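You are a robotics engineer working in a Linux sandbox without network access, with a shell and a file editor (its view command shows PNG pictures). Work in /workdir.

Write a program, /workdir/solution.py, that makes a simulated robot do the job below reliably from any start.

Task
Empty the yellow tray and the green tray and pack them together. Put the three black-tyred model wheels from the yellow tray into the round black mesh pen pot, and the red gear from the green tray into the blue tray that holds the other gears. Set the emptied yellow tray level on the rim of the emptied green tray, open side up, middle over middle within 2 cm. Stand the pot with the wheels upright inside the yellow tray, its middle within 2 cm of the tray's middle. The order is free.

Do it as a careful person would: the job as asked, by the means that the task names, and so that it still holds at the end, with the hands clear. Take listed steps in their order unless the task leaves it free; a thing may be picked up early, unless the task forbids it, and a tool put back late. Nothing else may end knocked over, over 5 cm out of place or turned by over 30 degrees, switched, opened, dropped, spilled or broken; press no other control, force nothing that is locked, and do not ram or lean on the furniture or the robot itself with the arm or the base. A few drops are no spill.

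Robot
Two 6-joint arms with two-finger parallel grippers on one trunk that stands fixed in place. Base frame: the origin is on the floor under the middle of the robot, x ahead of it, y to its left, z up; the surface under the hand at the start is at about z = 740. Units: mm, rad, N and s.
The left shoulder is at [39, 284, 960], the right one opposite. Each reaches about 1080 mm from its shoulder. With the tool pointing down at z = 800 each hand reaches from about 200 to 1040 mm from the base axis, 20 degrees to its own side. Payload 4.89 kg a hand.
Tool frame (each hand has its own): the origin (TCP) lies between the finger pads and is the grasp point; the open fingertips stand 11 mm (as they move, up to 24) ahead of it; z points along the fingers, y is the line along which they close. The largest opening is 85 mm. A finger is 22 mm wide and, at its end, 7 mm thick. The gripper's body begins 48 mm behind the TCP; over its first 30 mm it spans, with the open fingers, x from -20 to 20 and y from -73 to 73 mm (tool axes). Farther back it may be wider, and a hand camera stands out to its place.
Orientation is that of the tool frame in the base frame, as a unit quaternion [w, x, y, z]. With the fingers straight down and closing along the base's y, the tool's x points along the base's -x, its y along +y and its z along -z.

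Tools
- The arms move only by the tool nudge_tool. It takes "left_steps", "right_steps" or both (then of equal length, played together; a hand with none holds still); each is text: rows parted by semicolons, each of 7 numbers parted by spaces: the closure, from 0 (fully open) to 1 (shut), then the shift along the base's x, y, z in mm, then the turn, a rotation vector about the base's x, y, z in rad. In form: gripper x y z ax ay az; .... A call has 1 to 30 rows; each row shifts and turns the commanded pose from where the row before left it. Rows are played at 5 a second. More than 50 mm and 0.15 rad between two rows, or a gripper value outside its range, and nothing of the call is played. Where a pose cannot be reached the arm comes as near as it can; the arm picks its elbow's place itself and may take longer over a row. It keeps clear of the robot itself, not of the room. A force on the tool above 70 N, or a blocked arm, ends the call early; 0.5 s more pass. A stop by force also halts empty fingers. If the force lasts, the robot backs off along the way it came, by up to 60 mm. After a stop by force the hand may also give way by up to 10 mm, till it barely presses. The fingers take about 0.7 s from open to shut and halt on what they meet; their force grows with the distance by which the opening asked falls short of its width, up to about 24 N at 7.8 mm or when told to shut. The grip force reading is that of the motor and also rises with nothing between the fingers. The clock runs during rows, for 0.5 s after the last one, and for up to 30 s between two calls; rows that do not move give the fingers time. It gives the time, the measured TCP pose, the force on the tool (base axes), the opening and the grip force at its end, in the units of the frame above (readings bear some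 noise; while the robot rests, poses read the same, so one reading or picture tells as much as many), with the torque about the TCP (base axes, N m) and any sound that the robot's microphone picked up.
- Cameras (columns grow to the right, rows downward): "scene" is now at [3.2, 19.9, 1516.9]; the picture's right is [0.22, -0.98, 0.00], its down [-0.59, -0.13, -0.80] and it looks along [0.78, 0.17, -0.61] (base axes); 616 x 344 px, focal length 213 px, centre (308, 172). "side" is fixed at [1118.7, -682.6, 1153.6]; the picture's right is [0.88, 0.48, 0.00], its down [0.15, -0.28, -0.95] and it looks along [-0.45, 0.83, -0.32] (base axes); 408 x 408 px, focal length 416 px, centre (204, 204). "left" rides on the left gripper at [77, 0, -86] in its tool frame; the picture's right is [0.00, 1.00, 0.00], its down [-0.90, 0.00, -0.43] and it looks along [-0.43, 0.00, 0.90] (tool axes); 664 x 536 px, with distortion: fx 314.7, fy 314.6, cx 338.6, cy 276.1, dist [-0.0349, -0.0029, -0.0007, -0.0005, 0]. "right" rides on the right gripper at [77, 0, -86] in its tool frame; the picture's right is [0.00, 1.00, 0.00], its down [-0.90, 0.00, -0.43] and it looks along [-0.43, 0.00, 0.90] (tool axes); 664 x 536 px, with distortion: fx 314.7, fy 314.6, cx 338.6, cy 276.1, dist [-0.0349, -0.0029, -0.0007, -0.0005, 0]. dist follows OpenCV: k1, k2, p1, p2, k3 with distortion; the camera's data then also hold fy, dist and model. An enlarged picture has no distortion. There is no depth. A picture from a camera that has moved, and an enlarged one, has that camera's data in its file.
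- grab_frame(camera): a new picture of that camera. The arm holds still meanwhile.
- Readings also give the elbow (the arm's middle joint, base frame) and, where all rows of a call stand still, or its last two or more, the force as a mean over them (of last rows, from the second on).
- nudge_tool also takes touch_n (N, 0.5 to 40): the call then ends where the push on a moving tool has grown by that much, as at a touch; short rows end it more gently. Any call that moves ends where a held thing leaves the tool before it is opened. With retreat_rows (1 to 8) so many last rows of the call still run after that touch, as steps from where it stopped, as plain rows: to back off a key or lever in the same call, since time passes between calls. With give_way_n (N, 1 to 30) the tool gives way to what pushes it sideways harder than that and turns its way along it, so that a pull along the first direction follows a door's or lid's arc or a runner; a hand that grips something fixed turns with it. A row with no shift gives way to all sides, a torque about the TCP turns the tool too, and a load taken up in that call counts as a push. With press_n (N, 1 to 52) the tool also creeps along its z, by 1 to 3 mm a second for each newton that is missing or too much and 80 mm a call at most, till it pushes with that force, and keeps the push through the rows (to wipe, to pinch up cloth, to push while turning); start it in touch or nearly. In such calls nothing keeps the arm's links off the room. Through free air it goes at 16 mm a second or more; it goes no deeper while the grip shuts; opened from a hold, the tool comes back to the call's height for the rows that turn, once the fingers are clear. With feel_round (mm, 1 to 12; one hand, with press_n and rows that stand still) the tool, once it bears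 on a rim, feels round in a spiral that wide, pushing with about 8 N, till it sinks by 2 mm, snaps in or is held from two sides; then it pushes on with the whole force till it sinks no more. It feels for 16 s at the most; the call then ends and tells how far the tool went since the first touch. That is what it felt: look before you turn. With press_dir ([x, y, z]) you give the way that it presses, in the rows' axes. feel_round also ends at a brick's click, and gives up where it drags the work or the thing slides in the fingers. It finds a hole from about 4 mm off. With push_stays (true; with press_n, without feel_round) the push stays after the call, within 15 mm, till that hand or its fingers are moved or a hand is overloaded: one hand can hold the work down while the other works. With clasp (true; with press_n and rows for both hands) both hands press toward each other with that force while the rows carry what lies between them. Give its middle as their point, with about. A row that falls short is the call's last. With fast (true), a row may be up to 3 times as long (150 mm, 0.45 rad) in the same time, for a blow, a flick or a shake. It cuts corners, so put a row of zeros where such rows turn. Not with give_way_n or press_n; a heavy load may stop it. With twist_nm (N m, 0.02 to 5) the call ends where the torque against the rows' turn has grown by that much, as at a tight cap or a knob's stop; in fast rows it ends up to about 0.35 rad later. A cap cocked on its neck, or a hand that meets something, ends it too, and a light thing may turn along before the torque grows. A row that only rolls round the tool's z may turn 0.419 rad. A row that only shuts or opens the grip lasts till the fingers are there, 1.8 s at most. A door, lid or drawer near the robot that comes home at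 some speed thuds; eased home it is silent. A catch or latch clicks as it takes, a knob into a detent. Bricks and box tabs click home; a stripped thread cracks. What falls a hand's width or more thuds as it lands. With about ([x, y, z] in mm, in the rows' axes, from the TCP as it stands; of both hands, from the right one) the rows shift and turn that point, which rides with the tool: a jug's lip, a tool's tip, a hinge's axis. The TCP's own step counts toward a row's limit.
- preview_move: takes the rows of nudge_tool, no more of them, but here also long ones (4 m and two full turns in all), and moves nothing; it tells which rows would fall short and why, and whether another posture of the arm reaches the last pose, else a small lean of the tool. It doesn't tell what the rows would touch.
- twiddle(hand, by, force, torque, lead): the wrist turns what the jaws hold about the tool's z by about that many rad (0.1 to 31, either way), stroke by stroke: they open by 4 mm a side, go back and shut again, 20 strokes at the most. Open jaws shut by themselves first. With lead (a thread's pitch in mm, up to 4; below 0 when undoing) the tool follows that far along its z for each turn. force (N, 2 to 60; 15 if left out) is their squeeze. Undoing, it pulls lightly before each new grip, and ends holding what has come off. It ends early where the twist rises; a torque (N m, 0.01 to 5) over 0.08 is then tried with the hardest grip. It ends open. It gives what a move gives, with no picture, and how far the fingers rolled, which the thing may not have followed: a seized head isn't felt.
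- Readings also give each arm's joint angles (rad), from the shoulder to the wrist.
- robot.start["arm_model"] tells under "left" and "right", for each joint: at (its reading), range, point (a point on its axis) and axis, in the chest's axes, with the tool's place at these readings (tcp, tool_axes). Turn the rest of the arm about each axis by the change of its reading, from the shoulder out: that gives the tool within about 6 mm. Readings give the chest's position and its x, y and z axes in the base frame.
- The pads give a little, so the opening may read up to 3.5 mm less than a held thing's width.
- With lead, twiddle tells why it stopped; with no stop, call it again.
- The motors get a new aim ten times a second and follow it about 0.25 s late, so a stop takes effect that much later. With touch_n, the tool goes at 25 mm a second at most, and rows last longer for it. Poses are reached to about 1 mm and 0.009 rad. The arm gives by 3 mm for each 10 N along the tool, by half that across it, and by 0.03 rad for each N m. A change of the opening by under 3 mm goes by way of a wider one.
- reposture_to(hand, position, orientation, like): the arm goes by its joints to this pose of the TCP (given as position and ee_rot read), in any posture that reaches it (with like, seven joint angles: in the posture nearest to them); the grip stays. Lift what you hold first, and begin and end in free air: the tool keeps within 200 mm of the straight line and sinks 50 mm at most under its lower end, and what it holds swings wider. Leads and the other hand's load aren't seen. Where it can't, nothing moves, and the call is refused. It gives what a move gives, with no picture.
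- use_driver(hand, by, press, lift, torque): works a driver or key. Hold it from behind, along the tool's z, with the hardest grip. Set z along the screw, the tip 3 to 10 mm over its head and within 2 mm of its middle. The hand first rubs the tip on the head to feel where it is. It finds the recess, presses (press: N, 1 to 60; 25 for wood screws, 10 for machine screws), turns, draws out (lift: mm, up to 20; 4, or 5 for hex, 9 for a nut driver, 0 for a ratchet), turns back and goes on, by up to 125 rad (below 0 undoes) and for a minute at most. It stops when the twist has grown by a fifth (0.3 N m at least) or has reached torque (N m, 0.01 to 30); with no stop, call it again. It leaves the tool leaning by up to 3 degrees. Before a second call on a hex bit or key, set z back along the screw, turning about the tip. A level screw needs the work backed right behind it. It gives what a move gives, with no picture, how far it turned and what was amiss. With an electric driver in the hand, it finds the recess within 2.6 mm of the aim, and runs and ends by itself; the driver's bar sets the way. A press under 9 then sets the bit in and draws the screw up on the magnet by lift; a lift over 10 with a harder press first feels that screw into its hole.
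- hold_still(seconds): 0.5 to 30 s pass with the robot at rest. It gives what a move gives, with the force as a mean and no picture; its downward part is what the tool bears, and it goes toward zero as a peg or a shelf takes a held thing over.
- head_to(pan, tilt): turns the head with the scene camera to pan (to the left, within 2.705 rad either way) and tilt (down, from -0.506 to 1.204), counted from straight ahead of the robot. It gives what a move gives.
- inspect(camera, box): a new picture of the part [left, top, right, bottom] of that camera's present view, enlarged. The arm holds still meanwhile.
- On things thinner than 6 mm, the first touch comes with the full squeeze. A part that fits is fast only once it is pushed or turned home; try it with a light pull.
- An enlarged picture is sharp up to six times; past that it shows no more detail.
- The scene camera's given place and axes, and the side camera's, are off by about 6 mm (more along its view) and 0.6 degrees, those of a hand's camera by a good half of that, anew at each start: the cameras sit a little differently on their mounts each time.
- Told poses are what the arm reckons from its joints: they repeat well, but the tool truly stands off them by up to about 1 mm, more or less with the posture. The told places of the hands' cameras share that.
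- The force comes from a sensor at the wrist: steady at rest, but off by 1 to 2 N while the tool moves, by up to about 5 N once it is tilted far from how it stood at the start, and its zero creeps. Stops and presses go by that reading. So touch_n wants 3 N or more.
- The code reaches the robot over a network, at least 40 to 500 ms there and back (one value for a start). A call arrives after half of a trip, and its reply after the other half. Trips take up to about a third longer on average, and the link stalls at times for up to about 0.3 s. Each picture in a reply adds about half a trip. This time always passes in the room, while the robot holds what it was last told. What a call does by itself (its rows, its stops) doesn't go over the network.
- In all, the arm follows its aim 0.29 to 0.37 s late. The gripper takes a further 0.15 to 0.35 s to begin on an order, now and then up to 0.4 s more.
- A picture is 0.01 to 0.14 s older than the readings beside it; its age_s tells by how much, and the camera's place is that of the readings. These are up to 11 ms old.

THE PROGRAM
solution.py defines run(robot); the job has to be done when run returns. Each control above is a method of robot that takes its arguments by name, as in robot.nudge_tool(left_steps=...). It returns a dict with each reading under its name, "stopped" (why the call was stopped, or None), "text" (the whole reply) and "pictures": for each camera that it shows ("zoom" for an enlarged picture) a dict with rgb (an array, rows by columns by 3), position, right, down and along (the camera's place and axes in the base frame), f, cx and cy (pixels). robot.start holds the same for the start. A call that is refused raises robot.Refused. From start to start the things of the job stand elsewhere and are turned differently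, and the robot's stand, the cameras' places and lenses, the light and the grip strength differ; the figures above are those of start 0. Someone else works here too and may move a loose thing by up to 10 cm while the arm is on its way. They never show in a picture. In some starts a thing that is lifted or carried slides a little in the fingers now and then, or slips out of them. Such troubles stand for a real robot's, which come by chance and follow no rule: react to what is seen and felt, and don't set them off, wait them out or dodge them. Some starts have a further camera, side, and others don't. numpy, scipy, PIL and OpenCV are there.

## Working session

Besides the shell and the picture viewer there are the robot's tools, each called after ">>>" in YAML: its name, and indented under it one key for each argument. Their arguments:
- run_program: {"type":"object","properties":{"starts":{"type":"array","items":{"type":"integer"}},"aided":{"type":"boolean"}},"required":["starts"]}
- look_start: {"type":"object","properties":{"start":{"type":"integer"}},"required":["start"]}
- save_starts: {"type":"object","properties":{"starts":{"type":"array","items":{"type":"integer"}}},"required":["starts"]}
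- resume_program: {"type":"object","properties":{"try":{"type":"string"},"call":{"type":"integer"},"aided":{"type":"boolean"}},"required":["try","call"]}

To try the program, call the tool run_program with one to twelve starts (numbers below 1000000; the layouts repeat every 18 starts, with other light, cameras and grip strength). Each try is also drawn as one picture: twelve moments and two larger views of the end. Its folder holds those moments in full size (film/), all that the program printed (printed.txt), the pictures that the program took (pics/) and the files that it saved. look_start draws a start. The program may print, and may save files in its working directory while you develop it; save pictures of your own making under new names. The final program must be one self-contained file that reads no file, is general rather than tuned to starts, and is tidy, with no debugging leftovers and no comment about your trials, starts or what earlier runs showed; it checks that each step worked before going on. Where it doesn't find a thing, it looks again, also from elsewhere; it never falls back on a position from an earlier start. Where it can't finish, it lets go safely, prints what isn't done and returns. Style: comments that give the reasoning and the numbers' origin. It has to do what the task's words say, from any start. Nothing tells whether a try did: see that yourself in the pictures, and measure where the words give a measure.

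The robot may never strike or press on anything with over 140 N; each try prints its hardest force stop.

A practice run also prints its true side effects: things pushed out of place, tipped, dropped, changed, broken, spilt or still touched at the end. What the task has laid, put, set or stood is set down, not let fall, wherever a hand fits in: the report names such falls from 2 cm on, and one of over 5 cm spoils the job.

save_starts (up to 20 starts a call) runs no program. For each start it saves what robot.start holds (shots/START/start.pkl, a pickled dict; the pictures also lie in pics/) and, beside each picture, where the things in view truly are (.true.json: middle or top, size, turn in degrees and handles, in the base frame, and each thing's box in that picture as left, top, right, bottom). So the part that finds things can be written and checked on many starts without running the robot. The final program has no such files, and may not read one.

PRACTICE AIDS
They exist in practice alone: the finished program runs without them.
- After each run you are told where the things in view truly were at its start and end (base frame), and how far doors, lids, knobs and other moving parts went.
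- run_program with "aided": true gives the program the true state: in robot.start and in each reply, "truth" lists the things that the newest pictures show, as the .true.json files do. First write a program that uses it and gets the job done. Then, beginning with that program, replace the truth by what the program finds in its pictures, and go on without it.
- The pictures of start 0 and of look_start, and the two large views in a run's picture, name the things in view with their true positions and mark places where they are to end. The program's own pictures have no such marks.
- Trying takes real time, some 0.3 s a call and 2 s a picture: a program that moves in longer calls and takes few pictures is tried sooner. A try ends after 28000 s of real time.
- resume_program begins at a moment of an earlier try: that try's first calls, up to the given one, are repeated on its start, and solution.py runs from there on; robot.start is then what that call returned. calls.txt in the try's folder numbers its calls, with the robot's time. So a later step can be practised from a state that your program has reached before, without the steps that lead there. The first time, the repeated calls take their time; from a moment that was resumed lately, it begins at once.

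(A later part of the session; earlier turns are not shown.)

```bash
cd /workdir && cat src/d_job.py
```

```text
# ---------------------------------------------------------------------------
# The job
# ---------------------------------------------------------------------------

# A tray squarely on its twin would stand on 3 mm of rim and tip in at the
# least offset.  Turned by 15 degrees it bears on all four sides of the rim.
STACK_TURN = math.radians(15)
# The task allows 20 mm; half of that is kept for the errors of measuring.
CENTRED = 10.0

# Per kind: the opening that reads as held (its width, less what the pads give).
HELD = {WHEEL: (50, 60), GEAR: (40, 50), YELLOW: (1.0, 9), POT: (1.0, 12)}
PITCHES = sorted(np.arange(-0.7, 0.71, 0.1).round(1), key=abs)

# Where the hands look from when a thing is not where it was: 360 mm over the
# desk, each picture covers some 500 x 800 mm of it.
STATIONS = [("right", 700, -280), ("left", 700, 200), ("right", 680, -60),
            ("left", 660, 20), ("right", 660, -480), ("left", 620, 360)]

Grasp = namedtuple("Grasp", "pose opening score")


class Job:
    def __init__(self, robot):
        self.hands = {side: Hand(robot, side) for side in ("left", "right")}
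        self.left, self.right = self.hands["left"], self.hands["right"]
        self.at = {}                   # the last seen pose of each kind but the wheels
        self.wheels = []               # the last seen poses of the wheels outside the pot
        self.delivered = 0             # wheels let go inside the pot's mouth
        self.vacated = None            # where the yellow tray stood on the desk

    # ----- room to move -----

    def things(self, but=None):
        """The known things as (kind, pose), without the one at this pose."""
        known = list(self.at.items()) + [(WHEEL, pose) for pose in self.wheels]
        return [(kind, pose) for kind, pose in known if pose is not but]

    def clearance(self, hand, pose, opening, but=None):
        """The least distance between the hand and the known things.  They all
        rise from below, so the way straight down to the pose is as free."""
        points = from_tool(hand_points(opening), pose)
        # The camera keeps 50 mm over the desk, above the clutter that isn't known.
        least = from_tool(np.array([105.0, 0, -82]), pose)[2] - hand.table - 50
        for kind, at in self.things(but):
            if dist(at, pose) < kind.radius + 170:
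                top = placed(kind.hull, at)[:, 2].max() if tilt(at) > 0.1 else at[2] + kind.top
                near = points[points[:, 2] < top + least]
                if len(near):
                    least = min(least, np.maximum(kind.beside(own_xy(near, at)), near[:, 2] - top).min())
        return least

    def skyline(self, hand, start, goal):
        """The height of the highest known thing along a way, or of a tray."""
        radius = 110.0
        if hand.load:
            radius = max(radius, np.linalg.norm(hand.load.hull[:, :2], axis=1).max())
        way = np.linspace(start[:2], goal[:2], 25)
        return max([hand.table + TRAY_H] + [
            placed(kind.hull, at)[:, 2].max() for kind, at in self.things()
            if kind.beside(own_xy(way, at)).min() < radius])

    def travel(self, hand, goal, opening=None):
        """Up, across and down to a pose.  A load goes just 20 mm over what is
        on the way, so that it can't fall far; the empty hand goes higher."""
        for other in self.hands.values():
            if other is not hand and dist(other.pose, self.home(other)) > 20:
                self.rise(other, self.home(other))
        if opening is not None and hand.lowest(hand.pose) > self.skyline(hand, hand.pose, hand.pose):
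            hand.opening = opening
        self.rise(hand, goal)
        if opening is not None and hand.opening != opening:
            hand.fingers(opening)

    def rise(self, hand, goal):
        start, goal = hand.pose, hand.unwound(goal)
        level = self.skyline(hand, start, goal) + (20 if hand.load else 30)
        if not hand.load and dist(start, goal) > 150:
            level = max(level, hand.table + POT_H + 30)
        way = [raised(pose, max(0, level - hand.lowest(pose))) for pose in (start, goal)]
        hand.move(*way, goal, step=30.0 if hand.load else 45.0)

    @staticmethod
    def home(hand):
        """Out of the other arm's way, short of the desk and above all on it."""
        return np.array([450.0, hand.sign * 480, TABLE_Z + 340, 0, 0])

    # ----- looking -----

    def look(self, hand, place, distance, turn=0.0):
        """A picture of a place from as nearly above as the arm allows: from
        there an error in height doesn't shift what is seen."""
        place, now = np.asarray(place[:3]), hand.pose
        floor = self.skyline(hand, place, place) + 25
        options = []
        for yaw in hand.heading(place) + np.arange(-2.8, 2.81, 0.4):
            for pitch in np.arange(-0.825, 0.6, 0.1):
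                pose = hand.viewpoint(place, distance, yaw, pitch)
                if hand.load:
                    # A load stays level.
                    pose = hand.viewpoint(place, distance, yaw, now[4])
                pose = raised(pose, max(0, floor - hand.lowest(pose)))
                slant = dist(from_tool(CAMERA, pose), place) / distance
                far = dist(pose, hand.drawn_in(pose)) / 100
                if abs(hand.strain(pose)[1]) < 2.85:
                    options.append((slant + 3 * far + 0.12 * abs(yaw - now[3] - turn), tuple(pose)))
        self.travel(hand, np.array(min(options)[1]))
        return hand.snap()

    def heights(self, hand, kind):
        """The heights at which a kind's foot may be found."""
        stacked = hand.table + TRAY_H
        return {GREEN: [hand.table], BLUE: [hand.table],
                YELLOW: [hand.table, stacked],
                POT: [hand.table, stacked + TRAY_FLOOR],
                GEAR: [hand.table + TRAY_FLOOR],
                WHEEL: [hand.table + TRAY_FLOOR]}[kind]

    def search(self, hand, view, kind, area=DESK):
        """What a picture shows of a kind, with what is known to stand in front
        of it left out."""
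        view = copy.copy(view)
        if kind is GREEN and YELLOW in self.at and self.at[YELLOW][2] > hand.table + 10:
            view.hide([placed(YELLOW.hull, self.at[YELLOW])])
        if kind is WHEEL and POT in self.at:
            view.hide([placed(POT.hull, self.at[POT])])
        return search(view, kind, self.heights(hand, kind), area)

    def survey(self, kind):
        """Yields the places at which a kind is seen from one station after another."""
        for side, x, y in STATIONS:
            hand = self.hands[side]
            self.travel(hand, np.array([x, y, TABLE_Z + 360, 0, 0.2]), OPEN)
            view = hand.snap()
            for other in (YELLOW, GREEN, BLUE, POT):
                if other is not kind and other not in self.at:
                    for pose in self.search(hand, view, other)[:1]:
                        self.at[other] = pose
            yield from self.search(hand, view, kind)

    def locate(self, kind, hand=None, guess=None):
        """Finds a thing from close by, beginning where it was seen last.
        Gives its pose and the picture."""
        guess = self.at.get(kind) if guess is None else guess
        loaded = hand is not None and hand.load
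        elsewhere = [guess] if loaded else self.survey(kind)
        for turn, guess in enumerate(itertools.chain([] if guess is None else [guess], elsewhere)):
            viewer = hand or self.nearest(guess)
            # Someone may have moved it by 100 mm; it is then looked at anew from above.
            for distance in (290, 290) if isinstance(kind, Tray) or loaded else (215, 215):
                view = self.look(viewer, guess[:3] + [0, 0, kind.top], distance, 1.2 * bool(loaded and turn))
                found = self.search(viewer, view, kind, around(guess, 125))
                if not found:
                    break
                pose = found[0] if kind is not WHEEL else min(found, key=lambda p: dist(p, guess))
                if dist(pose, guess) < 25:
                    if kind is WHEEL:
                        self.wheels = found
                    else:
                        self.at[kind] = pose
                    return pose, view
                guess = pose
        raise Trouble(f"the {kind.name} can't be found")

    def nearest(self, place):
        return min(self.hands.values(), key=lambda hand: dist(hand.base, place))

    def still_there(self, hand, kind, pose):
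        """A last look, from just over the thing, at whether it has been moved.
        Too little of it in view counts as no news."""
        seen = fit(hand.snap(), kind, pose)
        return seen.visible < 0.12 or (seen.support > 0.5 and dist(seen.pose, pose) < 5)

    def calibrate(self, hand, place):
        """A camera sits some 3 mm and 0.35 degrees off its told place, more
        than the room beside a wheel in a corner.  The hubs and the gear, seen
        with the hand turned and pitched, give that error and the desk's height."""
        heading, marks, sights = hand.heading(place), [], []
        for distance, turn, pitch in ((400, 0, 0.2), (270, 1.4, -0.35), (270, 0, 0.35), (270, -1.4, -0.1)):
            self.travel(hand, hand.viewpoint(place + [0, 0, 20], distance, heading + turn, pitch), OPEN)
            view = hand.snap()
            for kind in (WHEEL, GEAR):
                for pose in search(view, kind, [hand.table + TRAY_FLOOR], around(place, 230), z_slack=4.0):
                    if fit(view, kind, pose).visible > 0.9:
                        near = [i for i, (k, p) in enumerate(marks) if k is kind and dist(p, pose) < 22]
                        if not near:
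                            marks.append((kind, pose))
                        sights.append((near[0] if near else len(marks) - 1, view,
                                       view.project(pose[:3] + [0, 0, kind.top])))
        if len(sights) - len(marks) < 4:
            return False

        def errors(x):
            result = []
            for i, view, pixel in sights:
                view.remount(x[:6])
                top = [*x[7 + 2 * i:9 + 2 * i], x[6] + TRAY_FLOOR + marks[i][0].top]
                result.append(view.project(np.array(top)) - pixel)
            return np.concatenate(result)

        x = first = np.concatenate([np.zeros(6), [TABLE_Z]] + [pose[:2] for _, pose in marks])
        spread = np.array([3.0] * 3 + [0.006] * 3 + [4.0] + [30.0] * 2 * len(marks))
        for scale in (5.0, 0.6):       # a middle is found to about 0.3 px
            x = least_squares(lambda v: np.concatenate([soft(errors(v), scale) / 0.3, (v - first) / spread]),
                              x, x_scale=spread).x
        if np.percentile(np.abs(errors(x)), 85) > 1.0:
            return False               # something was moved between the pictures
        hand.mount, hand.table = x[:6], x[6]
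        self.wheels = [level_pose([*x[7 + 2 * i:9 + 2 * i], x[6] + TRAY_FLOOR])
                       for i, (kind, _) in enumerate(marks) if kind is WHEEL] or self.wheels
        return True

    # ----- taking and setting down -----

    def best_grasp(self, hand, thing, options, lift, but=None):
        """Of options (tool point, its place, yaw, opening, slack), the grasp
        with the most room, up to 6 mm, and pitched no more than reach needs."""
        grasps = []
        for tool_point, place, yaw, opening, slack in options:
            poses = (hand.unwound(pose_with(tool_point, place, yaw, pitch)) for pitch in PITCHES)
            pose = next((p for p in poses if hand.reaches(p, raised(p, lift))), None)
            if pose is not None:
                cost = 8 * abs(pose[4]) + 0.2 * abs(pose[3] - hand.heading(place))
                if not grasps or min(slack, 6) - cost > grasps[-1].score:
                    room = min(slack, 6, self.clearance(hand, pose, opening, but))
                    if room > 0.8 and (not grasps or room - cost > grasps[-1].score):
                        grasps.append(Grasp(pose, opening, room - cost))
        return grasps[-1] if grasps else None

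    def approach(self, hand, kind, at, grasp):
        """Brings the open fingers just over a thing and makes sure that it is still there."""
        over = max(placed(kind.hull, at)[:, 2].max(), self.ground(hand, at) + TRAY_H) + 18
        self.travel(hand, raised(grasp.pose, over - hand.lowest(grasp.pose)), grasp.opening)
        if not self.still_there(hand, kind, at):
            raise Trouble(f"the {kind.name} is no longer where it was seen")

    def shut_on(self, hand, kind, at):
        hand.fingers(0.0)
        widths = HELD[kind]
        if not widths[0] < hand.width < widths[1]:
            raise Trouble(f"the fingers have missed the {kind.name}")
        # Closing fingers draw the thing onto their middle line and set it level.
        pose, level = hand.pose, level_pose(at, at[3])
        hand.load = Load(kind, to_tool(placed(kind.hull, level), pose), to_tool(at[:3], pose), widths)
        self.at.pop(kind, None)
        self.wheels = [wheel for wheel in self.wheels if wheel is not at]

    def ground(self, hand, place):
        """The height of the tray's floor or the desk at a place."""
        return max([hand.table] + [
            pose[2] + TRAY_FLOOR for kind, pose in self.at.items()
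            if isinstance(kind, Tray) and pose is not place and kind.outside(own_xy(place, pose)) < 0])

    def let_go(self, hand, by=8.0):
        """Opens by so much a side and draws the fingers out upward."""
        load, hand.load = hand.load, None
        if load:
            pose = hand.pose
            foot = from_tool(load.foot, pose)
            corner = from_tool(load.hull[-1] - load.foot, pose) - pose[:3]
            yaw = math.atan2(corner[1], corner[0]) - math.atan2(load.kind.hull[-1, 1], load.kind.hull[-1, 0])
            if load.kind is not WHEEL:
                self.at[load.kind] = level_pose(foot, yaw)
        hand.fingers(min(OPEN, hand.width + 2 * by))
        hand.move(raised(hand.pose, 55))

    def bring_over(self, hand, kind, plan):
        """Carries the load over a thing.  plan gives the pose of release for
        the thing's pose; if the thing has been moved, it is found again."""
        for _ in range(3):
            release = plan(self.at[kind])
            over = max(self.skyline(hand, release, release), hand.lowest(release)) + 20
            self.travel(hand, raised(release, over - hand.lowest(release)))
            if self.still_there(hand, kind, self.at[kind]):
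                return release
            before = self.at[kind]
            after, _ = self.locate(kind, hand)
            if dist(before, after) < 4 and abs(wrap(2 * (before[3] - after[3]))) < 0.15:
                self.travel(hand, raised(release, over - hand.lowest(release)))
                return release
        raise Trouble(f"the {kind.name} doesn't keep still")

    def set_down(self, hand, release):
        """Lowers the load till it bears; it may have slid down in the fingers."""
        hand.lower(raised(release, -6))
        if hand.pose[2] > release[2] + 18:
            raise Trouble(f"something is in the way under the {hand.load.kind.name}")
        self.let_go(hand)

    def releases(self, hand, place, yaws, pitches, lift):
        """Yields the reachable poses that put the load's foot at a place."""
        for pitch in pitches:
            for yaw in yaws:
                pose = hand.unwound(pose_with(hand.load.foot, place, yaw, pitch))
                if hand.reaches(pose, raised(pose, lift)):
                    yield pose

    @staticmethod
    def any_yaw(hand):
        """All yaws, beginning with that of the hand."""
        return hand.pose[3] + np.array(sorted(np.arange(-3.1, 3.11, 0.1), key=abs))

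    # ----- the gear -----

    def gear_step(self):
        gear, _ = self.locate(GEAR, guess=self.at.get(GEAR))
        blue, view = self.locate(BLUE, self.left)
        if BLUE.outside(own_xy(gear, blue)) < -GEAR_R / 2:
            return True
        taken = self.taken_floor(view, blue)
        hand = self.nearest(gear)
        floor = self.ground(hand, gear)
        tips = np.array([0, 0, tip_ahead(2 * GEAR_R)])
        grasp = self.best_grasp(hand, gear, [
            (tips + [shift, 0, 0], np.array([*gear[:2], floor + 1]), yaw, opening,
             min(opening / 2 - GEAR_R, 11 - abs(shift)))
            for opening, shift in itertools.product((60, 53), (0, -7, 7))
            for yaw in np.arange(0, 2 * math.pi, 0.1)], 70, but=gear)
        if grasp is None:
            return self.drag(hand, GEAR, gear)
        self.approach(hand, GEAR, gear, grasp)
        # The gear is only 6 mm thick, so the floor is felt for.  The tips then
        # rise by what they gain in closing, and by 0.7 mm.
        gain = tip_ahead(2 * GEAR_R) - tip_ahead(grasp.opening)
        if not hand.lower(raised(grasp.pose, -gain - 7)) or hand.lowest(hand.pose) > floor + 4.5:
            raise Trouble("the floor beside the gear wasn't felt where it should be")
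        gear[2] = hand.lowest(hand.pose)
        hand.move(raised(hand.pose, gain + 0.7))
        self.shut_on(hand, GEAR, gear)
        release = self.bring_over(hand, BLUE, lambda tray: self.gear_release(hand, tray, taken))
        hand.lower(raised(release, -4))
        if hand.lowest(hand.pose) > hand.lowest(release) + 15:
            raise Trouble("something is in the way in the blue tray")
        # Off what the fingers may bear on, so that opening doesn't shift it.
        hand.move(raised(hand.pose, 1.0))
        self.let_go(hand, 4.0)
        return False

    @staticmethod
    def taken_floor(view, tray):
        """The points of a tray's floor, in its own frame, that aren't blue."""
        xy = np.stack(np.meshgrid(np.arange(-88, 89, 2.0), np.arange(-58, 59, 2.0)), axis=-1)
        points = np.dstack([xy, np.full(xy.shape[:2], TRAY_FLOOR + GEAR_H / 2)])
        blue = view.sample(view.channel("blue"), view.project(placed(points, tray)))
        return xy[blue < 0.6 * np.percentile(blue, 75)]

    def gear_release(self, hand, tray, taken):
        """Over the barest bit of the blue tray's floor that the hand gets to.
        The tray may be beyond reach of an upright hand: the gear then goes in
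        tilted, down to its edge, and settles by about a centimetre."""
        inner = TRAY_HALF - TRAY_WALL - GEAR_R - 4
        spots = box(np.linspace(-inner[0], inner[0], 33), np.linspace(-inner[1], inner[1], 19), [TRAY_FLOOR])
        gaps = np.linalg.norm(spots[:, None, :2] - taken, axis=2)
        covered = np.maximum(GEAR_R + 4 - gaps, 0).sum(axis=1) / 100
        yaws = hand.heading(tray) + np.array([0, 2.8, -2.8, 0.4, -0.4, 2.4, -2.4])
        best = (math.inf, None)
        for i in np.argsort(covered):
            if covered[i] > best[0]:
                break
            for yaw in yaws:
                pose = next(self.releases(hand, placed(spots[i], tray), [yaw], PITCHES, 70), None)
                if pose is not None and covered[i] + 8 * abs(pose[4]) < best[0]:
                    pose = raised(pose, tray[2] + TRAY_FLOOR - hand.lowest(pose))
                    if self.clearance(hand, pose, round(2 * GEAR_R + 8)) > 3.5:
                        best = (covered[i] + 8 * abs(pose[4]), pose)
        if best[1] is None:
            raise Trouble("the blue tray is out of reach")
        return best[1]

    # ----- the wheels -----

    @staticmethod
    def wheels_in(pot, view):
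        """The wheels stack flat in the pot, so the height of the top one,
        which its hub's size gives, tells their number."""
        levels = pot[2] + POT_FLOOR + WHEEL_H * np.arange(3)
        hubs = search(view, WHEEL, levels, around(pot, 14), z_slack=15.0)
        return round((hubs[0][2] - levels[0]) / WHEEL_H) + 1 if hubs else 0

    def wheels_step(self):
        pot, view = self.locate(POT)
        if self.wheels_in(pot, view) >= 3:
            return True
        try:
            # The one with the most room comes first.
            guess = min(self.wheels, key=lambda w: dist(w, self.at.get(YELLOW, w)), default=None)
            hand = self.nearest(pot)
            wheel, view = self.locate(WHEEL, hand, guess)
        except Trouble:
            # None is left outside: those let go in the pot lie there, if not flat.
            if self.delivered >= 3:
                return True
            raise
        wheel = next(w for w in self.wheels if w is wheel)
        for tray in (YELLOW, GREEN, BLUE):
            if tray in self.at and dist(self.at[tray], wheel) < 160:
                for pose in self.search(hand, view, tray, around(self.at[tray], 110))[:1]:
                    self.at[tray] = pose
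        wheel[2] = self.ground(hand, wheel)
        # Beside a wheel in a corner there is no room for a finger, unless the
        # pads, 22 mm wide, are set back from the wheel's middle by up to 7 mm.
        tips = np.array([0, 0, tip_ahead(2 * WHEEL_R)])
        grasp = self.best_grasp(hand, wheel, [
            (tips + [shift, 0, 0], wheel[:3] + [0, 0, 8], yaw, opening,
             min(opening / 2 - WHEEL_R, 11 - abs(shift)))
            for opening, shift in itertools.product((68, 64, 62), (0, -4, 4, -7, 7))
            for yaw in np.arange(0, 2 * math.pi, 0.04)], 50, but=wheel)
        if grasp is None:
            return self.drag(hand, WHEEL, wheel)
        self.approach(hand, WHEEL, wheel, grasp)
        if hand.lower(grasp.pose) and hand.pose[2] > grasp.pose[2] + 5:
            raise Trouble("a finger has met something beside the wheel")
        self.shut_on(hand, WHEEL, wheel)
        release = self.bring_over(hand, POT, lambda at: self.wheel_release(hand, at))
        if hand.lower(release) and hand.pose[2] > release[2] + 4:
            raise Trouble("the wheel doesn't enter the pot")
        self.let_go(hand, 6.0)
        self.delivered += 1
        return False

    def wheel_release(self, hand, pot):
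        """Fingers round a wheel span 82 mm and the pot's mouth is 74 mm, so they
        stop 3 mm over the rim with the wheel hanging into the mouth."""
        rim, held = pot[2] + POT_H, hand.pose[4]
        pitches = [held + pitch for pitch in PITCHES if abs(pitch) < 0.45]
        for pose in self.releases(hand, pot[:3] + [0, 0, POT_H], self.any_yaw(hand), pitches, 25):
            fingertips = from_tool(hand_points(round(2 * WHEEL_R)), pose)[:, 2].min()
            return raised(pose, rim + 3 - fingertips)
        raise Trouble("the pot is out of reach")

    def drag(self, hand, kind, at):
        raise Trouble(f"there is no room for the fingers beside the {kind.name}")

    # ----- the yellow tray -----

    def stack_step(self):
        hand = self.left
        yellow, view = self.locate(YELLOW, hand)
        green, _ = self.locate(GREEN, hand) if yellow[2] < hand.table + 10 else (self.at[GREEN], None)
        yellow = self.at[YELLOW]
        if abs(yellow[2] - green[2] - TRAY_H) < 7 and dist(yellow, green) < CENTRED:
            return True
        if yellow[2] < hand.table + 10:
            self.vacated = level_pose([*yellow[:2], hand.table])
        # The middle of a long wall is pinched: the weight then has the least
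        # lever and doesn't twist the tray between the pads.
        tips = np.array([0, 0, tip_ahead(TRAY_WALL)])
        walls = [placed(np.array([0, s * (TRAY_HALF[1] - TRAY_WALL / 2), 13]), yellow) for s in (1, -1)]
        grasp = self.best_grasp(hand, yellow, [
            (tips, wall, yellow[3] + turn, opening, opening / 2 - 3)
            for opening in (24, 14) for wall in walls for turn in (0, math.pi)], 70, but=yellow)
        if grasp is None:
            raise Trouble("there is no room for the fingers at the yellow tray")
        self.approach(hand, YELLOW, yellow, grasp)
        if hand.lower(grasp.pose) and hand.pose[2] > grasp.pose[2] + 10:
            raise Trouble("a finger has met something at the yellow tray")
        self.shut_on(hand, YELLOW, yellow)

        def release(green):
            yaws = [green[3] + turn + half for turn in (STACK_TURN, -STACK_TURN) for half in (0, math.pi)]
            yaws.sort(key=lambda yaw: abs(wrap(yaw - grasp.pose[3])))
            for pose in self.releases(hand, green[:3] + [0, 0, TRAY_H], yaws, [grasp.pose[4]], 25):
                return pose
            raise Trouble("the green tray is out of reach")

        self.set_down(hand, self.bring_over(hand, GREEN, release))
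        return False

    # ----- the pot -----

    def pot_grasp(self, hand, pot):
        """The rim is pinched, 22 mm deep: 6 mm over the third wheel."""
        tips = np.array([0, 0, tip_ahead(POT_WALL)])
        middle = POT_R - POT_WALL / 2
        return self.best_grasp(hand, pot, [
            (tips, pot[:3] + [*(middle * unit(side)), POT_H - 22], side + turn, 24,
             6 - 0.5 * (1 + math.cos(side - hand.heading(pot))))
            for side in np.arange(0, 2 * math.pi, 0.2) for turn in (math.pi / 2, -math.pi / 2)], 70, but=pot)

    def take_pot(self, hand):
        pot, _ = self.locate(POT, hand)
        grasp = self.pot_grasp(hand, pot)
        if grasp is None:
            raise Trouble("the pot is out of reach")
        self.approach(hand, POT, pot, grasp)
        if hand.lower(grasp.pose) and hand.pose[2] > grasp.pose[2] + 11:
            raise Trouble("a finger has met something at the pot")
        self.shut_on(hand, POT, pot)

    def pot_release(self, hand, place):
        for pose in self.releases(hand, place, self.any_yaw(hand), [hand.pose[4]], 60):
            return pose
        raise Trouble("the place for the pot is out of reach")

    def pot_step(self):
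        yellow = self.at[YELLOW]
        pot, _ = self.locate(POT)
        if abs(pot[2] - yellow[2] - TRAY_FLOOR) < 8 and dist(pot, yellow) < CENTRED:
            return True
        hand = self.nearest(yellow)
        grasp = self.pot_grasp(hand, pot)
        if grasp is None or (grasp.pose[4] and self.nearest(pot) is not hand):
            # The other arm brings it first to where the yellow tray stood.
            hand = self.nearest(pot)
            self.take_pot(hand)
            release = self.pot_release(hand, self.vacated[:3])
            self.travel(hand, raised(release, 20))
            self.set_down(hand, release)
            return False
        self.take_pot(hand)
        self.set_down(hand, self.bring_over(
            hand, YELLOW, lambda tray: self.pot_release(hand, tray[:3] + [0, 0, TRAY_FLOOR])))
        return False

    # ----- all of it -----

    def prepare_step(self):
        yellow = next(self.survey(YELLOW), None)
        if yellow is None:
            raise Trouble("the yellow tray can't be found")
        self.at[YELLOW] = yellow
        self.calibrate(self.right, yellow[:3])
        gear = next(self.survey(GEAR), None)
        if gear is None:
            raise Trouble("the red gear can't be found")
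        self.at[GEAR] = gear
        self.calibrate(self.left, (yellow[:3] + gear[:3]) / 2)
        return True

    def recover(self):
        for hand in self.hands.values():
            if hand.load:
                hand.lower(raised(hand.pose, -150))
            if hand.opening == 0:
                self.let_go(hand, 5.0)

    def run(self):
        for step in (self.prepare_step, self.gear_step, self.wheels_step, self.stack_step, self.pot_step):
            for _ in range(9):
                try:
                    if step():
                        break
                except Trouble as trouble:
                    print(trouble)
                    self.recover()
            else:
                print("not done:", step.__name__)
                break
        for hand in self.hands.values():
            self.rise(hand, self.home(hand))


def run(robot):
    Job(robot).run()
```

```bash
cd /workdir && cat dev/suffix.py dev/build.sh dev/evalsee.py dev/mos.py dev/list.py; ls runs
```

```text
# ---- dev logging ----
import builtins, time as _time
_log=open('log.txt','w'); _state={'t':0,'n':0,'truth':{}}
def _w(*a): _log.write('[%.0f #%d] '%(_state['t'],_state['n'])+' '.join(map(str,a))+'\n'); _log.flush()
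def print(*a): _w('PRINT',*a); builtins.print('%.0f'%_state['t'],*a)
def _r(v): return None if v is None else np.round(np.array(v,float),2).tolist()
class _Spy:
    def __init__(s,r): s._r=r; s.start=r.start; s.Refused=r.Refused
    def __getattr__(s,n):
        f=getattr(s._r,n)
        def g(**k):
            r=f(**k); _state['n']+=1; _state['t']=r.get('t',_state['t'])
            if n=='nudge_tool':
                h='left' if 'left_steps' in k else 'right'
                _w('  mv',h,k[h+'_steps'].count(';')+1,'touch' if 'touch_n' in k else '',r[h+'_position'],'F',r[h+'_force'],'w',r[h+'_grip_width'],(r['stopped'] or '')[:80],*[x for x in r['text'].split('\n') if 'sound' in x or 'heard' in x])
            if 'truth' in r and r['truth'] and n!='nudge_tool':
                T=r['truth']; T=T['things'] if isinstance(T,dict) else T
                _w('  TRUE',[(t['name'][:6],t['centre'],t['yaw'],t['tilt']) for t in T if t['name'] in('model wheel','pen pot','wheels tray','spare gears tray','thirty-six-tooth gear','gears tray') and 'centre' in t])
            return r
        return g
def _trace(cls,name,fmt):
    f=getattr(cls,name); static=isinstance(cls.__dict__[name],staticmethod)
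    def g(*a,**k):
        t0=_time.process_time(); r=f(*a,**k); _w(name,fmt(a,r),'cpu %.1f'%(_time.process_time()-t0)); return r
    setattr(cls,name,staticmethod(g) if static else g)
_trace(Job,'locate',lambda a,r:(a[1].name,_r(r[0])))
_trace(Job,'calibrate',lambda a,r:(a[1].side,r,_r(a[1].mount[:3]),_r(np.degrees(a[1].mount[3:])),_r(a[1].table),[_r(w[:2]) for w in a[0].wheels]))
_trace(Job,'best_grasp',lambda a,r:r and (_r(r.pose),r.opening,_r(r.score)))
_trace(Job,'wheels_in',lambda a,r:r)
_trace(Job,'gear_release',lambda a,r:_r(r))
_fit=fit
def _still(s,hand,kind,pose,_f=Job.still_there):
    global fit
    def spy(*a,**k):
        r=_fit(*a,**k); _w('  still?',kind.name,_r(r.pose-pose),_r(r.support),_r(r.visible)); return r
    fit=spy
    try: return _f(s,hand,kind,pose)
    finally: fit=_fit
Job.still_there=_still
_run=run
def run(robot): _run(_Spy(robot))
cd /workdir; cat src/a_head.py src/b_see.py src/c_arm.py src/d_job.py > solution.py
for f in "$@"; do cat dev/$f.py >> solution.py; done
python3 -m py_compile solution.py
import sys,pickle,glob,json,time
exec(open('src/a_head.py').read()+open('src/b_see.py').read())
def hid(p,R,w): return [q@R.T+p for q in hand_parts(w)]
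def truths(T):
    T=T['things'] if isinstance(T,dict) else T
    o={}
    for t in T:
        n={'model wheel':'wheel','pen pot':'pot','wheels tray':'yellow','spare gears tray':'green','gears tray':'blue','thirty-six-tooth gear':'gear'}.get(t['name'])
        if n: 
            c=t.get('centre',t.get('top'))
            if all(dist(c,d)>5 for d in o.get(n,[])): o.setdefault(n,[]).append([*c,t['yaw']])
    return o
KINDS=dict(yellow=(YELLOW,740),green=(GREEN,740),blue=(BLUE,740),pot=(POT,740),wheel=(WHEEL,744),gear=(GEAR,744))
def starts():
    for d in sorted(glob.glob('shots/*'),key=lambda s:int(s.split('/')[1])):
        st=pickle.load(open(d+'/start.pkl','rb'))
        T=truths([t for f in glob.glob(d+'/pics/*.true.json') for t in json.load(open(f))['things']])
        for h in ('left','right'):
            q=st[h+'_ee_rot']; R=Rotation.from_quat([*q[1:],q[0]]).as_matrix()
            yield d+h,View(st['pictures'][h],np.zeros(6),hid(np.array(st[h+'_position']),R,85.3)),T
def sets():
    for f in sorted(glob.glob('runs/007*/data.pkl')):
        D=pickle.load(open(f,'rb'))
        T=truths([t for d in D for t in (d['truth']['things'] if isinstance(d['truth'],dict) else d['truth'])])
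        for d in D: yield f[9:-9]+d['side']+d['tag'],View(d['pic'],np.zeros(6),hid(d['p'],d['R'],d['w'])),T
if __name__=='__main__':
    import itertools
    names=sys.argv[1].split(',')
    stats={n:[] for n in names}; t0=time.time(); k=0
    for tag,v,T in itertools.chain(starts(),sets()):
        k+=1
        for n in names:
            kind,z=KINDS[n]; F=search(v,kind,z,z_slack=2)
            tt=T.get(n,[]); tt=sorted(tt)[:1] if n=='gear' else tt
            for f in F:
                if not any(dist(f.pose,t)<18 for t in tt): print('FALSE',tag,n,f.pose.round(0),round(f.support,2),round(f.visible,2))
                else: stats[n].append(f.support)
            for t in tt:
                if not any(dist(f.pose,t)<18 for f in F):
                    f=fit(v,kind,[t[0],t[1],z,math.radians(t[3])],8,2)
                    if f.visible>0.6: print('MISS',tag,n,t,round(f.support,2),round(f.visible,2),looks_right(v,kind,f.pose))
    for n in names: print(n,len(stats[n]),np.percentile(stats[n],[0,5,25,50]).round(2))
    print((time.time()-t0)/k)
import sys
from PIL import Image
# usage: mos.py out cols scale files...
out,cols,sc=sys.argv[1],int(sys.argv[2]),float(sys.argv[3]); fs=sys.argv[4:]
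ims=[Image.open(f).convert('RGB') for f in fs]
w=int(max(i.width for i in ims)*sc);h=int(max(i.height for i in ims)*sc)
W=Image.new('RGB',(w*cols,h*((len(ims)+cols-1)//cols)))
for k,i in enumerate(ims):
    W.paste(i.resize((int(i.width*sc),int(i.height*sc)),Image.LANCZOS),((k%cols)*w,(k//cols)*h))
W.save(out)
import json,glob,pickle,sys
for s in map(int,sys.argv[1:]):
    st=pickle.load(open(f'shots/{s}/start.pkl','rb'))
    print('==',s,st['left_position'],st['right_position'],st['chest position'],st['head pan, tilt'],list(st['pictures']))
    seen={}
    for f in glob.glob(f'shots/{s}/pics/*.true.json'):
        for t in json.load(open(f))['things']:
            k=(t['name'],tuple(t.get('centre',t.get('top'))))
            seen[k]=t
    for k in sorted(seen):
        t=seen[k]
        if k[0]=='wheels tray' and 'top' in t: continue
        print('   ',k[0],k[1],t.get('size'),t.get('yaw'),t.get('tilt'),t.get('foot_top_z'))
002_start0
003_start0
004_start0
005_start0
006_start1
006_start2
006_start3
006_start4
006_start5
006_start6
006_start7
006_start8
007_start11
007_start15
007_start17
007_start9
009_start0
```

View /workdir/start0/pics/000_scene.png

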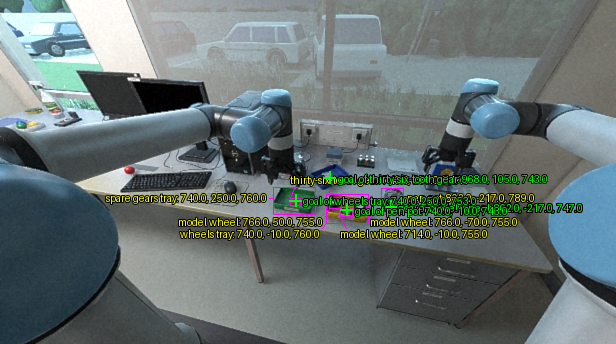

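```bash
cd /workdir && ls runs/009_start0 runs/009_start0/pics | head -50; cut -c1-330 runs/009_start0/log.txt | head -70; python3 dev/list.py 0
```

```text
runs/009_start0:
calls.txt
film
film.png
log.txt
pics
printed.txt
solution.py

runs/009_start0/pics:
000_left.json
000_left.png
000_right.json
000_right.png
000_scene.json
000_scene.png
000_side.json
000_side.png
003_right.json
003_right.png
007_left.json
007_left.png
011_right.json
011_right.png
014_right.json
014_right.png
016_right.json
016_right.png
019_right.json
019_right.png
021_right.json
021_right.png
024_right.json
024_right.png
028_left.json
028_left.png
030_left.json
030_left.png
033_left.json
033_left.png
035_left.json
035_left.png
038_left.json
038_left.png
040_left.json
040_left.png
043_left.json
043_left.png
046_left.json
046_left.png
[3 #1]   mv left 10  [450.4, 480.0, 1079.8] F [-0.1, -0.2, 0.4] w 85.3 
[4 #2]   mv right 5  [699.6, -279.5, 1100.4] F [-0.2, 0.4, 1.0] w 85.3 
[4 #3]   TRUE [('model ', [766.0, 50.0, 755.0], -52.0, 0), ('pen po', [802.0, -217.0, 789.0], -161.0, 0), ('model ', [714.0, -10.0, 755.0], -58.0, 0), ('model ', [766.0, -70.0, 755.0], -62.0, 0), ('thirty', [740.0, 250.0, 747.0], -90.0, 0), ('wheels', [740.0, -10.0, 760.0], -90.0, 0), ('spare ', [740.0, 250.0, 760.0], -90.0, 0)]
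[9 #4]   mv right 11  [450.3, -480.5, 1080.2] F [0.5, 0.8, 0.0] w 85.3 
[12 #5]   mv left 12  [699.7, 200.1, 1099.6] F [-1.2, 0.7, -0.2] w 85.3 
[12 #6]   TRUE [('model ', [766.0, 50.0, 755.0], -52.0, 0), ('pen po', [802.0, -217.0, 789.0], -161.0, 0), ('model ', [714.0, -10.0, 755.0], -58.0, 0), ('model ', [766.0, -70.0, 755.0], -62.0, 0), ('thirty', [740.0, 250.0, 747.0], -90.0, 0), ('wheels', [740.0, -10.0, 760.0], -90.0, 0), ('spare ', [740.0, 250.0, 760.0], -90.0, 0)
[16 #7]   mv left 12  [450.0, 479.9, 1079.8] F [0.0, -0.2, 0.0] w 85.3 
[20 #8]   mv right 14  [680.3, -60.3, 1099.8] F [-0.4, -0.2, 1.0] w 85.3 
[20 #9]   TRUE [('model ', [766.0, 50.0, 755.0], -52.0, 0), ('pen po', [802.0, -217.0, 789.0], -161.0, 0), ('model ', [714.0, -10.0, 755.0], -58.0, 0), ('model ', [766.0, -70.0, 755.0], -62.0, 0), ('thirty', [740.0, 250.0, 747.0], -90.0, 0), ('wheels', [740.0, -10.0, 760.0], -90.0, 0), ('spare ', [740.0, 250.0, 760.0], -90.0, 0)
[23 #10]   mv right 6  [672.5, -34.1, 1053.1] F [-0.3, 0.7, 1.6] w 85.3 
[23 #11]   TRUE [('model ', [766.0, 50.0, 755.0], -52.0, 0), ('pen po', [802.0, -217.0, 789.0], -161.0, 0), ('model ', [714.0, -10.0, 755.0], -58.0, 0), ('model ', [766.0, -70.0, 755.0], -62.0, 0), ('thirty', [740.0, 250.0, 747.0], -90.0, 0), ('wheels', [740.0, -10.0, 760.0], -90.0, 0), ('spare ', [740.0, 250.0, 760.0], -90.0, 0
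[27 #12]   mv right 15  [723.7, 66.6, 918.8] F [0.0, 0.4, 1.1] w 85.3 
[27 #13]   TRUE [('model ', [766.0, 50.0, 755.0], -52.0, 0), ('pen po', [802.0, -217.0, 789.0], -161.0, 0), ('model ', [714.0, -10.0, 755.0], -58.0, 0), ('model ', [766.0, -70.0, 755.0], -62.0, 0), ('thirty', [740.0, 250.0, 747.0], -90.0, 0), ('wheels', [740.0, -10.0, 760.0], -90.0, 0), ('spare ', [740.0, 250.0, 760.0], -90.0, 0
[31 #14]   mv right 16  [697.8, -24.6, 929.3] F [0.2, 0.2, 1.9] w 85.3 
[31 #15]   TRUE [('model ', [766.0, 50.0, 755.0], -52.0, 0), ('pen po', [802.0, -217.0, 789.0], -161.0, 0), ('model ', [714.0, -10.0, 755.0], -58.0, 0), ('model ', [766.0, -70.0, 755.0], -62.0, 0), ('thirty', [740.0, 250.0, 747.0], -90.0, 0), ('wheels', [740.0, -10.0, 760.0], -90.0, 0), ('spare ', [740.0, 250.0, 760.0], -90.0, 0
[35 #16]   mv right 15  [757.8, -36.7, 932.9] F [0.0, 0.2, -0.4] w 85.3 
[35 #17]   TRUE [('model ', [766.0, 50.0, 755.0], -52.0, 0), ('pen po', [802.0, -217.0, 789.0], -161.0, 0), ('model ', [714.0, -10.0, 755.0], -58.0, 0), ('model ', [766.0, -70.0, 755.0], -62.0, 0), ('thirty', [740.0, 250.0, 747.0], -90.0, 0), ('wheels', [740.0, -10.0, 760.0], -90.0, 0), ('spare ', [740.0, 250.0, 760.0], -90.0, 0
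[35 #17] calibrate ('right', True, [-3.38, 2.16, 2.08], [0.04, 0.06, 0.02], 738.3, [[766.67, -69.62], [767.07, 51.07], [714.54, -9.1]]) cpu 1.1
[39 #18]   mv right 12  [699.9, -279.2, 1099.6] F [0.2, 0.6, 1.3] w 85.3 
[39 #19]   TRUE [('model ', [766.0, 50.0, 755.0], -52.0, 0), ('pen po', [802.0, -217.0, 789.0], -161.0, 0), ('model ', [714.0, -10.0, 755.0], -58.0, 0), ('model ', [766.0, -70.0, 755.0], -62.0, 0), ('thirty', [740.0, 250.0, 747.0], -90.0, 0), ('wheels', [740.0, -10.0, 760.0], -90.0, 0), ('spare ', [740.0, 250.0, 760.0], -90.0, 0
[42 #20]   mv right 11  [450.7, -479.9, 1079.5] F [-0.1, 0.4, 0.6] w 85.3 
[45 #21]   mv left 12  [700.1, 200.0, 1099.6] F [-1.5, 0.8, -0.2] w 85.3 
[45 #22]   TRUE [('model ', [766.0, 50.0, 755.0], -52.0, 0), ('pen po', [802.0, -217.0, 789.0], -161.0, 0), ('model ', [714.0, -10.0, 755.0], -58.0, 0), ('model ', [766.0, -70.0, 755.0], -62.0, 0), ('thirty', [740.0, 250.0, 747.0], -90.0, 0), ('wheels', [740.0, -10.0, 760.0], -90.0, 0), ('spare ', [740.0, 250.0, 760.0], -90.0, 0
[47 #23]   mv left 5  [669.2, 139.2, 1056.2] F [-0.7, 0.6, 0.1] w 85.3 
[47 #24]   TRUE [('model ', [766.0, 50.0, 755.0], -52.0, 0), ('pen po', [802.0, -217.0, 789.0], -161.0, 0), ('model ', [714.0, -10.0, 755.0], -58.0, 0), ('model ', [766.0, -70.0, 755.0], -62.0, 0), ('thirty', [740.0, 250.0, 747.0], -90.0, 0), ('wheels', [740.0, -10.0, 760.0], -90.0, 0), ('spare ', [740.0, 250.0, 760.0], -90.0, 0
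[52 #25]   mv left 15  [770.5, 192.4, 921.9] F [1.2, -1.4, 0.2] w 85.3 
[52 #26]   TRUE [('model ', [766.0, 50.0, 755.0], -52.0, 0), ('pen po', [802.0, -217.0, 789.0], -161.0, 0), ('model ', [714.0, -10.0, 755.0], -58.0, 0), ('model ', [766.0, -70.0, 755.0], -62.0, 0), ('thirty', [740.0, 250.0, 747.0], -90.0, 0), ('wheels', [740.0, -10.0, 760.0], -90.0, 0), ('spare ', [740.0, 250.0, 760.0], -90.0, 0
[56 #27]   mv left 16  [696.1, 131.5, 932.2] F [-1.3, 0.3, -0.5] w 85.3 
[56 #28]   TRUE [('model ', [766.0, 50.0, 755.0], -52.0, 0), ('pen po', [802.0, -217.0, 789.0], -161.0, 0), ('model ', [714.0, -10.0, 755.0], -58.0, 0), ('model ', [766.0, -70.0, 755.0], -62.0, 0), ('thirty', [740.0, 250.0, 747.0], -90.0, 0), ('wheels', [740.0, -10.0, 760.0], -90.0, 0), ('spare ', [740.0, 250.0, 760.0], -90.0, 0
[60 #29]   mv left 15  [738.4, 88.8, 935.9] F [0.1, 1.1, 0.2] w 85.3 
[60 #30]   TRUE [('model ', [766.0, 50.0, 755.0], -52.0, 0), ('pen po', [802.0, -217.0, 789.0], -161.0, 0), ('model ', [714.0, -10.0, 755.0], -58.0, 0), ('model ', [766.0, -70.0, 755.0], -62.0, 0), ('thirty', [740.0, 250.0, 747.0], -90.0, 0), ('wheels', [740.0, -10.0, 760.0], -90.0, 0), ('spare ', [740.0, 250.0, 760.0], -90.0, 0
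[60 #30] calibrate ('left', True, [-0.88, 3.4, -1.99], [0.01, 0.09, -0.21], 738.47, [[767.2, -67.28], [715.66, -8.01], [766.89, 51.2]]) cpu 1.3
[62 #31]   mv left 6  [736.0, 196.5, 863.5] F [-0.1, 1.0, 0.3] w 85.3 
[62 #32]   TRUE [('model ', [766.0, 50.0, 755.0], -52.0, 0), ('pen po', [802.0, -217.0, 789.0], -161.0, 0), ('model ', [714.0, -10.0, 755.0], -58.0, 0), ('model ', [766.0, -70.0, 755.0], -62.0, 0), ('thirty', [740.0, 250.0, 747.0], -90.0, 0), ('wheels', [740.0, -10.0, 760.0], -90.0, 0), ('spare ', [740.0, 250.0, 760.0], -90.0, 0
[62 #32] locate ('red gear', [741.11, 250.19, 740.76, 0.0, -0.0, 0.0]) cpu 0.1
[66 #33]   mv left 14  [914.0, 101.3, 968.2] F [-1.2, 0.8, -0.3] w 85.3 
[66 #34]   TRUE [('model ', [766.0, 50.0, 755.0], -52.0, 0), ('pen po', [802.0, -217.0, 789.0], -161.0, 0), ('model ', [714.0, -10.0, 755.0], -58.0, 0), ('model ', [766.0, -70.0, 755.0], -62.0, 0), ('thirty', [740.0, 250.0, 747.0], -90.0, 0), ('wheels', [740.0, -10.0, 760.0], -90.0, 0), ('spare ', [740.0, 250.0, 760.0], -90.0, 0
[66 #34] locate ('blue tray', [970.0, 103.95, 734.54, 2.35, 0.0, 0.0]) cpu 0.5
[66 #34] best_grasp ([741.11, 250.19, 761.12, -0.08, -0.0], 60, 5.99) cpu 0.0
[73 #35]   mv left 27  [740.8, 250.8, 808.8] F [0.1, 0.4, 0.5] w 60.5 
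[73 #36]   TRUE [('model ', [766.0, 50.0, 755.0], -52.0, 0), ('pen po', [802.0, -217.0, 789.0], -161.0, 0), ('model ', [714.0, -10.0, 755.0], -58.0, 0), ('model ', [766.0, -70.0, 755.0], -62.0, 0), ('thirty', [740.0, 250.0, 747.0], -90.0, 0), ('wheels', [740.0, -10.0, 760.0], -90.0, 0), ('spare ', [740.0, 250.0, 760.0], -90.0, 0
[73 #36]   still? red gear [0.25, -0.03, -0.49, -0.0, 0.0, 0.0] 0.58 1.0
[76 #37]   mv left 13 touch [741.5, 250.0, 763.0] F [0.0, 0.6, 1.4] w 60.5 stopped in row 12 (left hand): the force on the tool changed by as much as was a
[77 #38]   mv left 4 touch [741.5, 249.9, 762.9] F [0.5, 0.2, 1.2] w 60.5 stopped in row 3 (left hand): the force on the tool changed by as much as was as
[77 #38] PRINT the floor beside the gear wasn't felt where it should be
[79 #39]   mv left 6  [796.1, 247.3, 860.9] F [1.2, -0.3, 0.3] w 60.5 
[79 #40]   TRUE [('model ', [766.0, 50.0, 755.0], -52.0, 0), ('pen po', [802.0, -217.0, 789.0], -161.0, 0), ('model ', [714.0, -10.0, 755.0], -58.0, 0), ('model ', [766.0, -70.0, 755.0], -62.0, 0), ('thirty', [740.0, 250.0, 747.0], -90.0, 0), ('wheels', [740.0, -10.0, 760.0], -90.0, 0), ('spare ', [740.0, 250.0, 760.0], -90.0, 0
[79 #40] locate ('red gear', [741.32, 249.61, 740.76, -0.0, -0.0, -0.0]) cpu 0.1
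[84 #41]   mv left 21  [936.6, 148.7, 962.5] F [-0.5, -0.6, -0.2] w 60.5 
[84 #42]   TRUE [('model ', [766.0, 50.0, 755.0], -52.0, 0), ('pen po', [802.0, -217.0, 789.0], -161.0, 0), ('model ', [714.0, -10.0, 755.0], -58.0, 0), ('model ', [766.0, -70.0, 755.0], -62.0, 0), ('thirty', [740.0, 250.0, 747.0], -90.0, 0), ('wheels', [740.0, -10.0, 760.0], -90.0, 0), ('spare ', [740.0, 250.0, 760.0], -90.0, 0
[84 #42] locate ('blue tray', [969.62, 104.11, 734.28, 2.35, 0.0, 0.0]) cpu 0.5
[84 #42] best_grasp ([741.32, 249.61, 761.12, -0.08, -0.0], 60, 5.99) cpu 0.0
[90 #43]   mv left 22  [741.7, 249.2, 815.4] F [0.0, -0.1, 0.3] w 60.5 
[90 #44]   TRUE [('model ', [766.0, 50.0, 755.0], -52.0, 0), ('pen po', [802.0, -217.0, 789.0], -161.0, 0), ('model ', [714.0, -10.0, 755.0], -58.0, 0), ('model ', [766.0, -70.0, 755.0], -62.0, 0), ('thirty', [740.0, 250.0, 747.0], -90.0, 0), ('wheels', [740.0, -10.0, 760.0], -90.0, 0), ('spare ', [740.0, 250.0, 760.0], -90.0, 0
[90 #44]   still? red gear [0.41, 0.37, -0.56, -0.0, 0.0, 0.0] 0.74 1.0
[93 #45]   mv left 14 touch [742.3, 249.4, 763.0] F [0.6, 0.3, 1.1] w 60.5 stopped in row 13 (left hand): the force on the tool changed by as much as was a
[94 #46]   mv left 4 touch [742.3, 249.3, 762.9] F [0.3, -0.1, 1.2] w 60.5 stopped in row 3 (left hand): the force on the tool changed by as much as was as
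[94 #46] PRINT the floor beside the gear wasn't felt where it should be
[96 #47]   mv left 6  [796.2, 246.9, 860.1] F [1.0, -0.4, 0.5] w 60.5 
[96 #48]   TRUE [('model ', [766.0, 50.0, 755.0], -52.0, 0), ('pen po', [802.0, -217.0, 789.0], -161.0, 0), ('model ', [714.0, -10.0, 755.0], -58.0, 0), ('model ', [766.0, -70.0, 755.0], -62.0, 0), ('thirty', [740.0, 250.0, 747.0], -90.0, 0), ('wheels', [740.0, -10.0, 760.0], -90.0, 0), ('spare ', [740.0, 250.0, 760.0], -90.0, 0
[96 #48] locate ('red gear', [741.35, 249.77, 740.71, -0.0, -0.0, -0.0]) cpu 0.1
[102 #49]   mv left 21  [936.5, 148.2, 963.5] F [-0.4, -0.7, -0.4] w 60.5 
[102 #50]   TRUE [('model ', [766.0, 50.0, 755.0], -52.0, 0), ('pen po', [802.0, -217.0, 789.0], -161.0, 0), ('model ', [714.0, -10.0, 755.0], -58.0, 0), ('model ', [766.0, -70.0, 755.0], -62.0, 0), ('thirty', [740.0, 250.0, 747.0], -90.0, 0), ('wheels', [740.0, -10.0, 760.0], -90.0, 0), ('spare ', [740.0, 250.0, 760.0], -90.0, 
[102 #50] locate ('blue tray', [969.73, 104.31, 734.35, 2.35, 0.0, 0.0]) cpu 0.5
[102 #50] best_grasp ([741.35, 249.77, 761.12, -0.08, -0.0], 60, 5.99) cpu 0.0
[107 #51]   mv left 22  [742.2, 249.2, 816.0] F [0.3, -0.2, 0.9] w 60.5 
[107 #52]   TRUE [('model ', [766.0, 50.0, 755.0], -52.0, 0), ('pen po', [802.0, -217.0, 789.0], -161.0, 0), ('model ', [714.0, -10.0, 755.0], -58.0, 0), ('model ', [766.0, -70.0, 755.0], -62.0, 0), ('thirty', [740.0, 250.0, 747.0], -90.0, 0), ('wheels', [740.0, -10.0, 760.0], -90.0, 0), ('spare ', [740.0, 250.0, 760.0], -90.0, 
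[107 #52]   still? red gear [0.75, 0.26, -0.78, 0.0, 0.0, 0.0] 0.69 1.0
[111 #53]   mv left 14 touch [741.5, 249.0, 762.9] F [0.5, -0.2, 1.8] w 60.5 stopped in row 13 (left hand): the force on the tool changed by as much as was a
[112 #54]   mv left 4 touch [741.5, 249.0, 762.8] F [0.4, -0.2, 1.5] w 60.5 stopped in row 3 (left hand): the force on the tool changed by as much as was as
== 0 [518.1, 214.1, 1060.0] [670.4, -305.8, 1074.6] [0.1, 0.0, 959.9] [0.22, 0.649] ['scene', 'right', 'left', 'side']
    gears tray (968.0, 105.0, 743.0) [178.0, 118.0] -45.0 None None
    model wheel (714.0, -10.0, 755.0) [56.0, 56.0, 22.0] -58.0 0 [744.0, 766.0]
    model wheel (766.0, -70.0, 755.0) [56.0, 56.0, 22.0] -62.0 0 [744.0, 766.0]
    model wheel (766.0, 50.0, 755.0) [56.0, 56.0, 22.0] -52.0 0 [744.0, 766.0]
    nine-hole beam (910.0, -260.0, 745.0) [89.0, 10.0, 10.0] -28.0 0 [740.0, 750.0]
    pen pot (802.0, -217.0, 789.0) [80.0, 80.0, 98.0] -161.0 0 [740.0, 838.0]
    spare gears tray (740.0, 250.0, 760.0) [190.0, 130.0, 40.0] -90.0 0 [740.0, 780.0]
    thirty-six-tooth gear (740.0, 250.0, 747.0) [46.0, 46.0, 6.0] -90.0 0 [744.0, 750.0]
    wheels tray (740.0, -10.0, 760.0) [190.0, 130.0, 40.0] -90.0 0 [740.0, 780.0]
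```

```bash
cd /workdir && python3 dev/mos.py dev/m.png 3 0.8 runs/009_start0/pics/{000_left,000_right,003_right,007_left,011_right,014_right}.png
```

```text
(no output)
```

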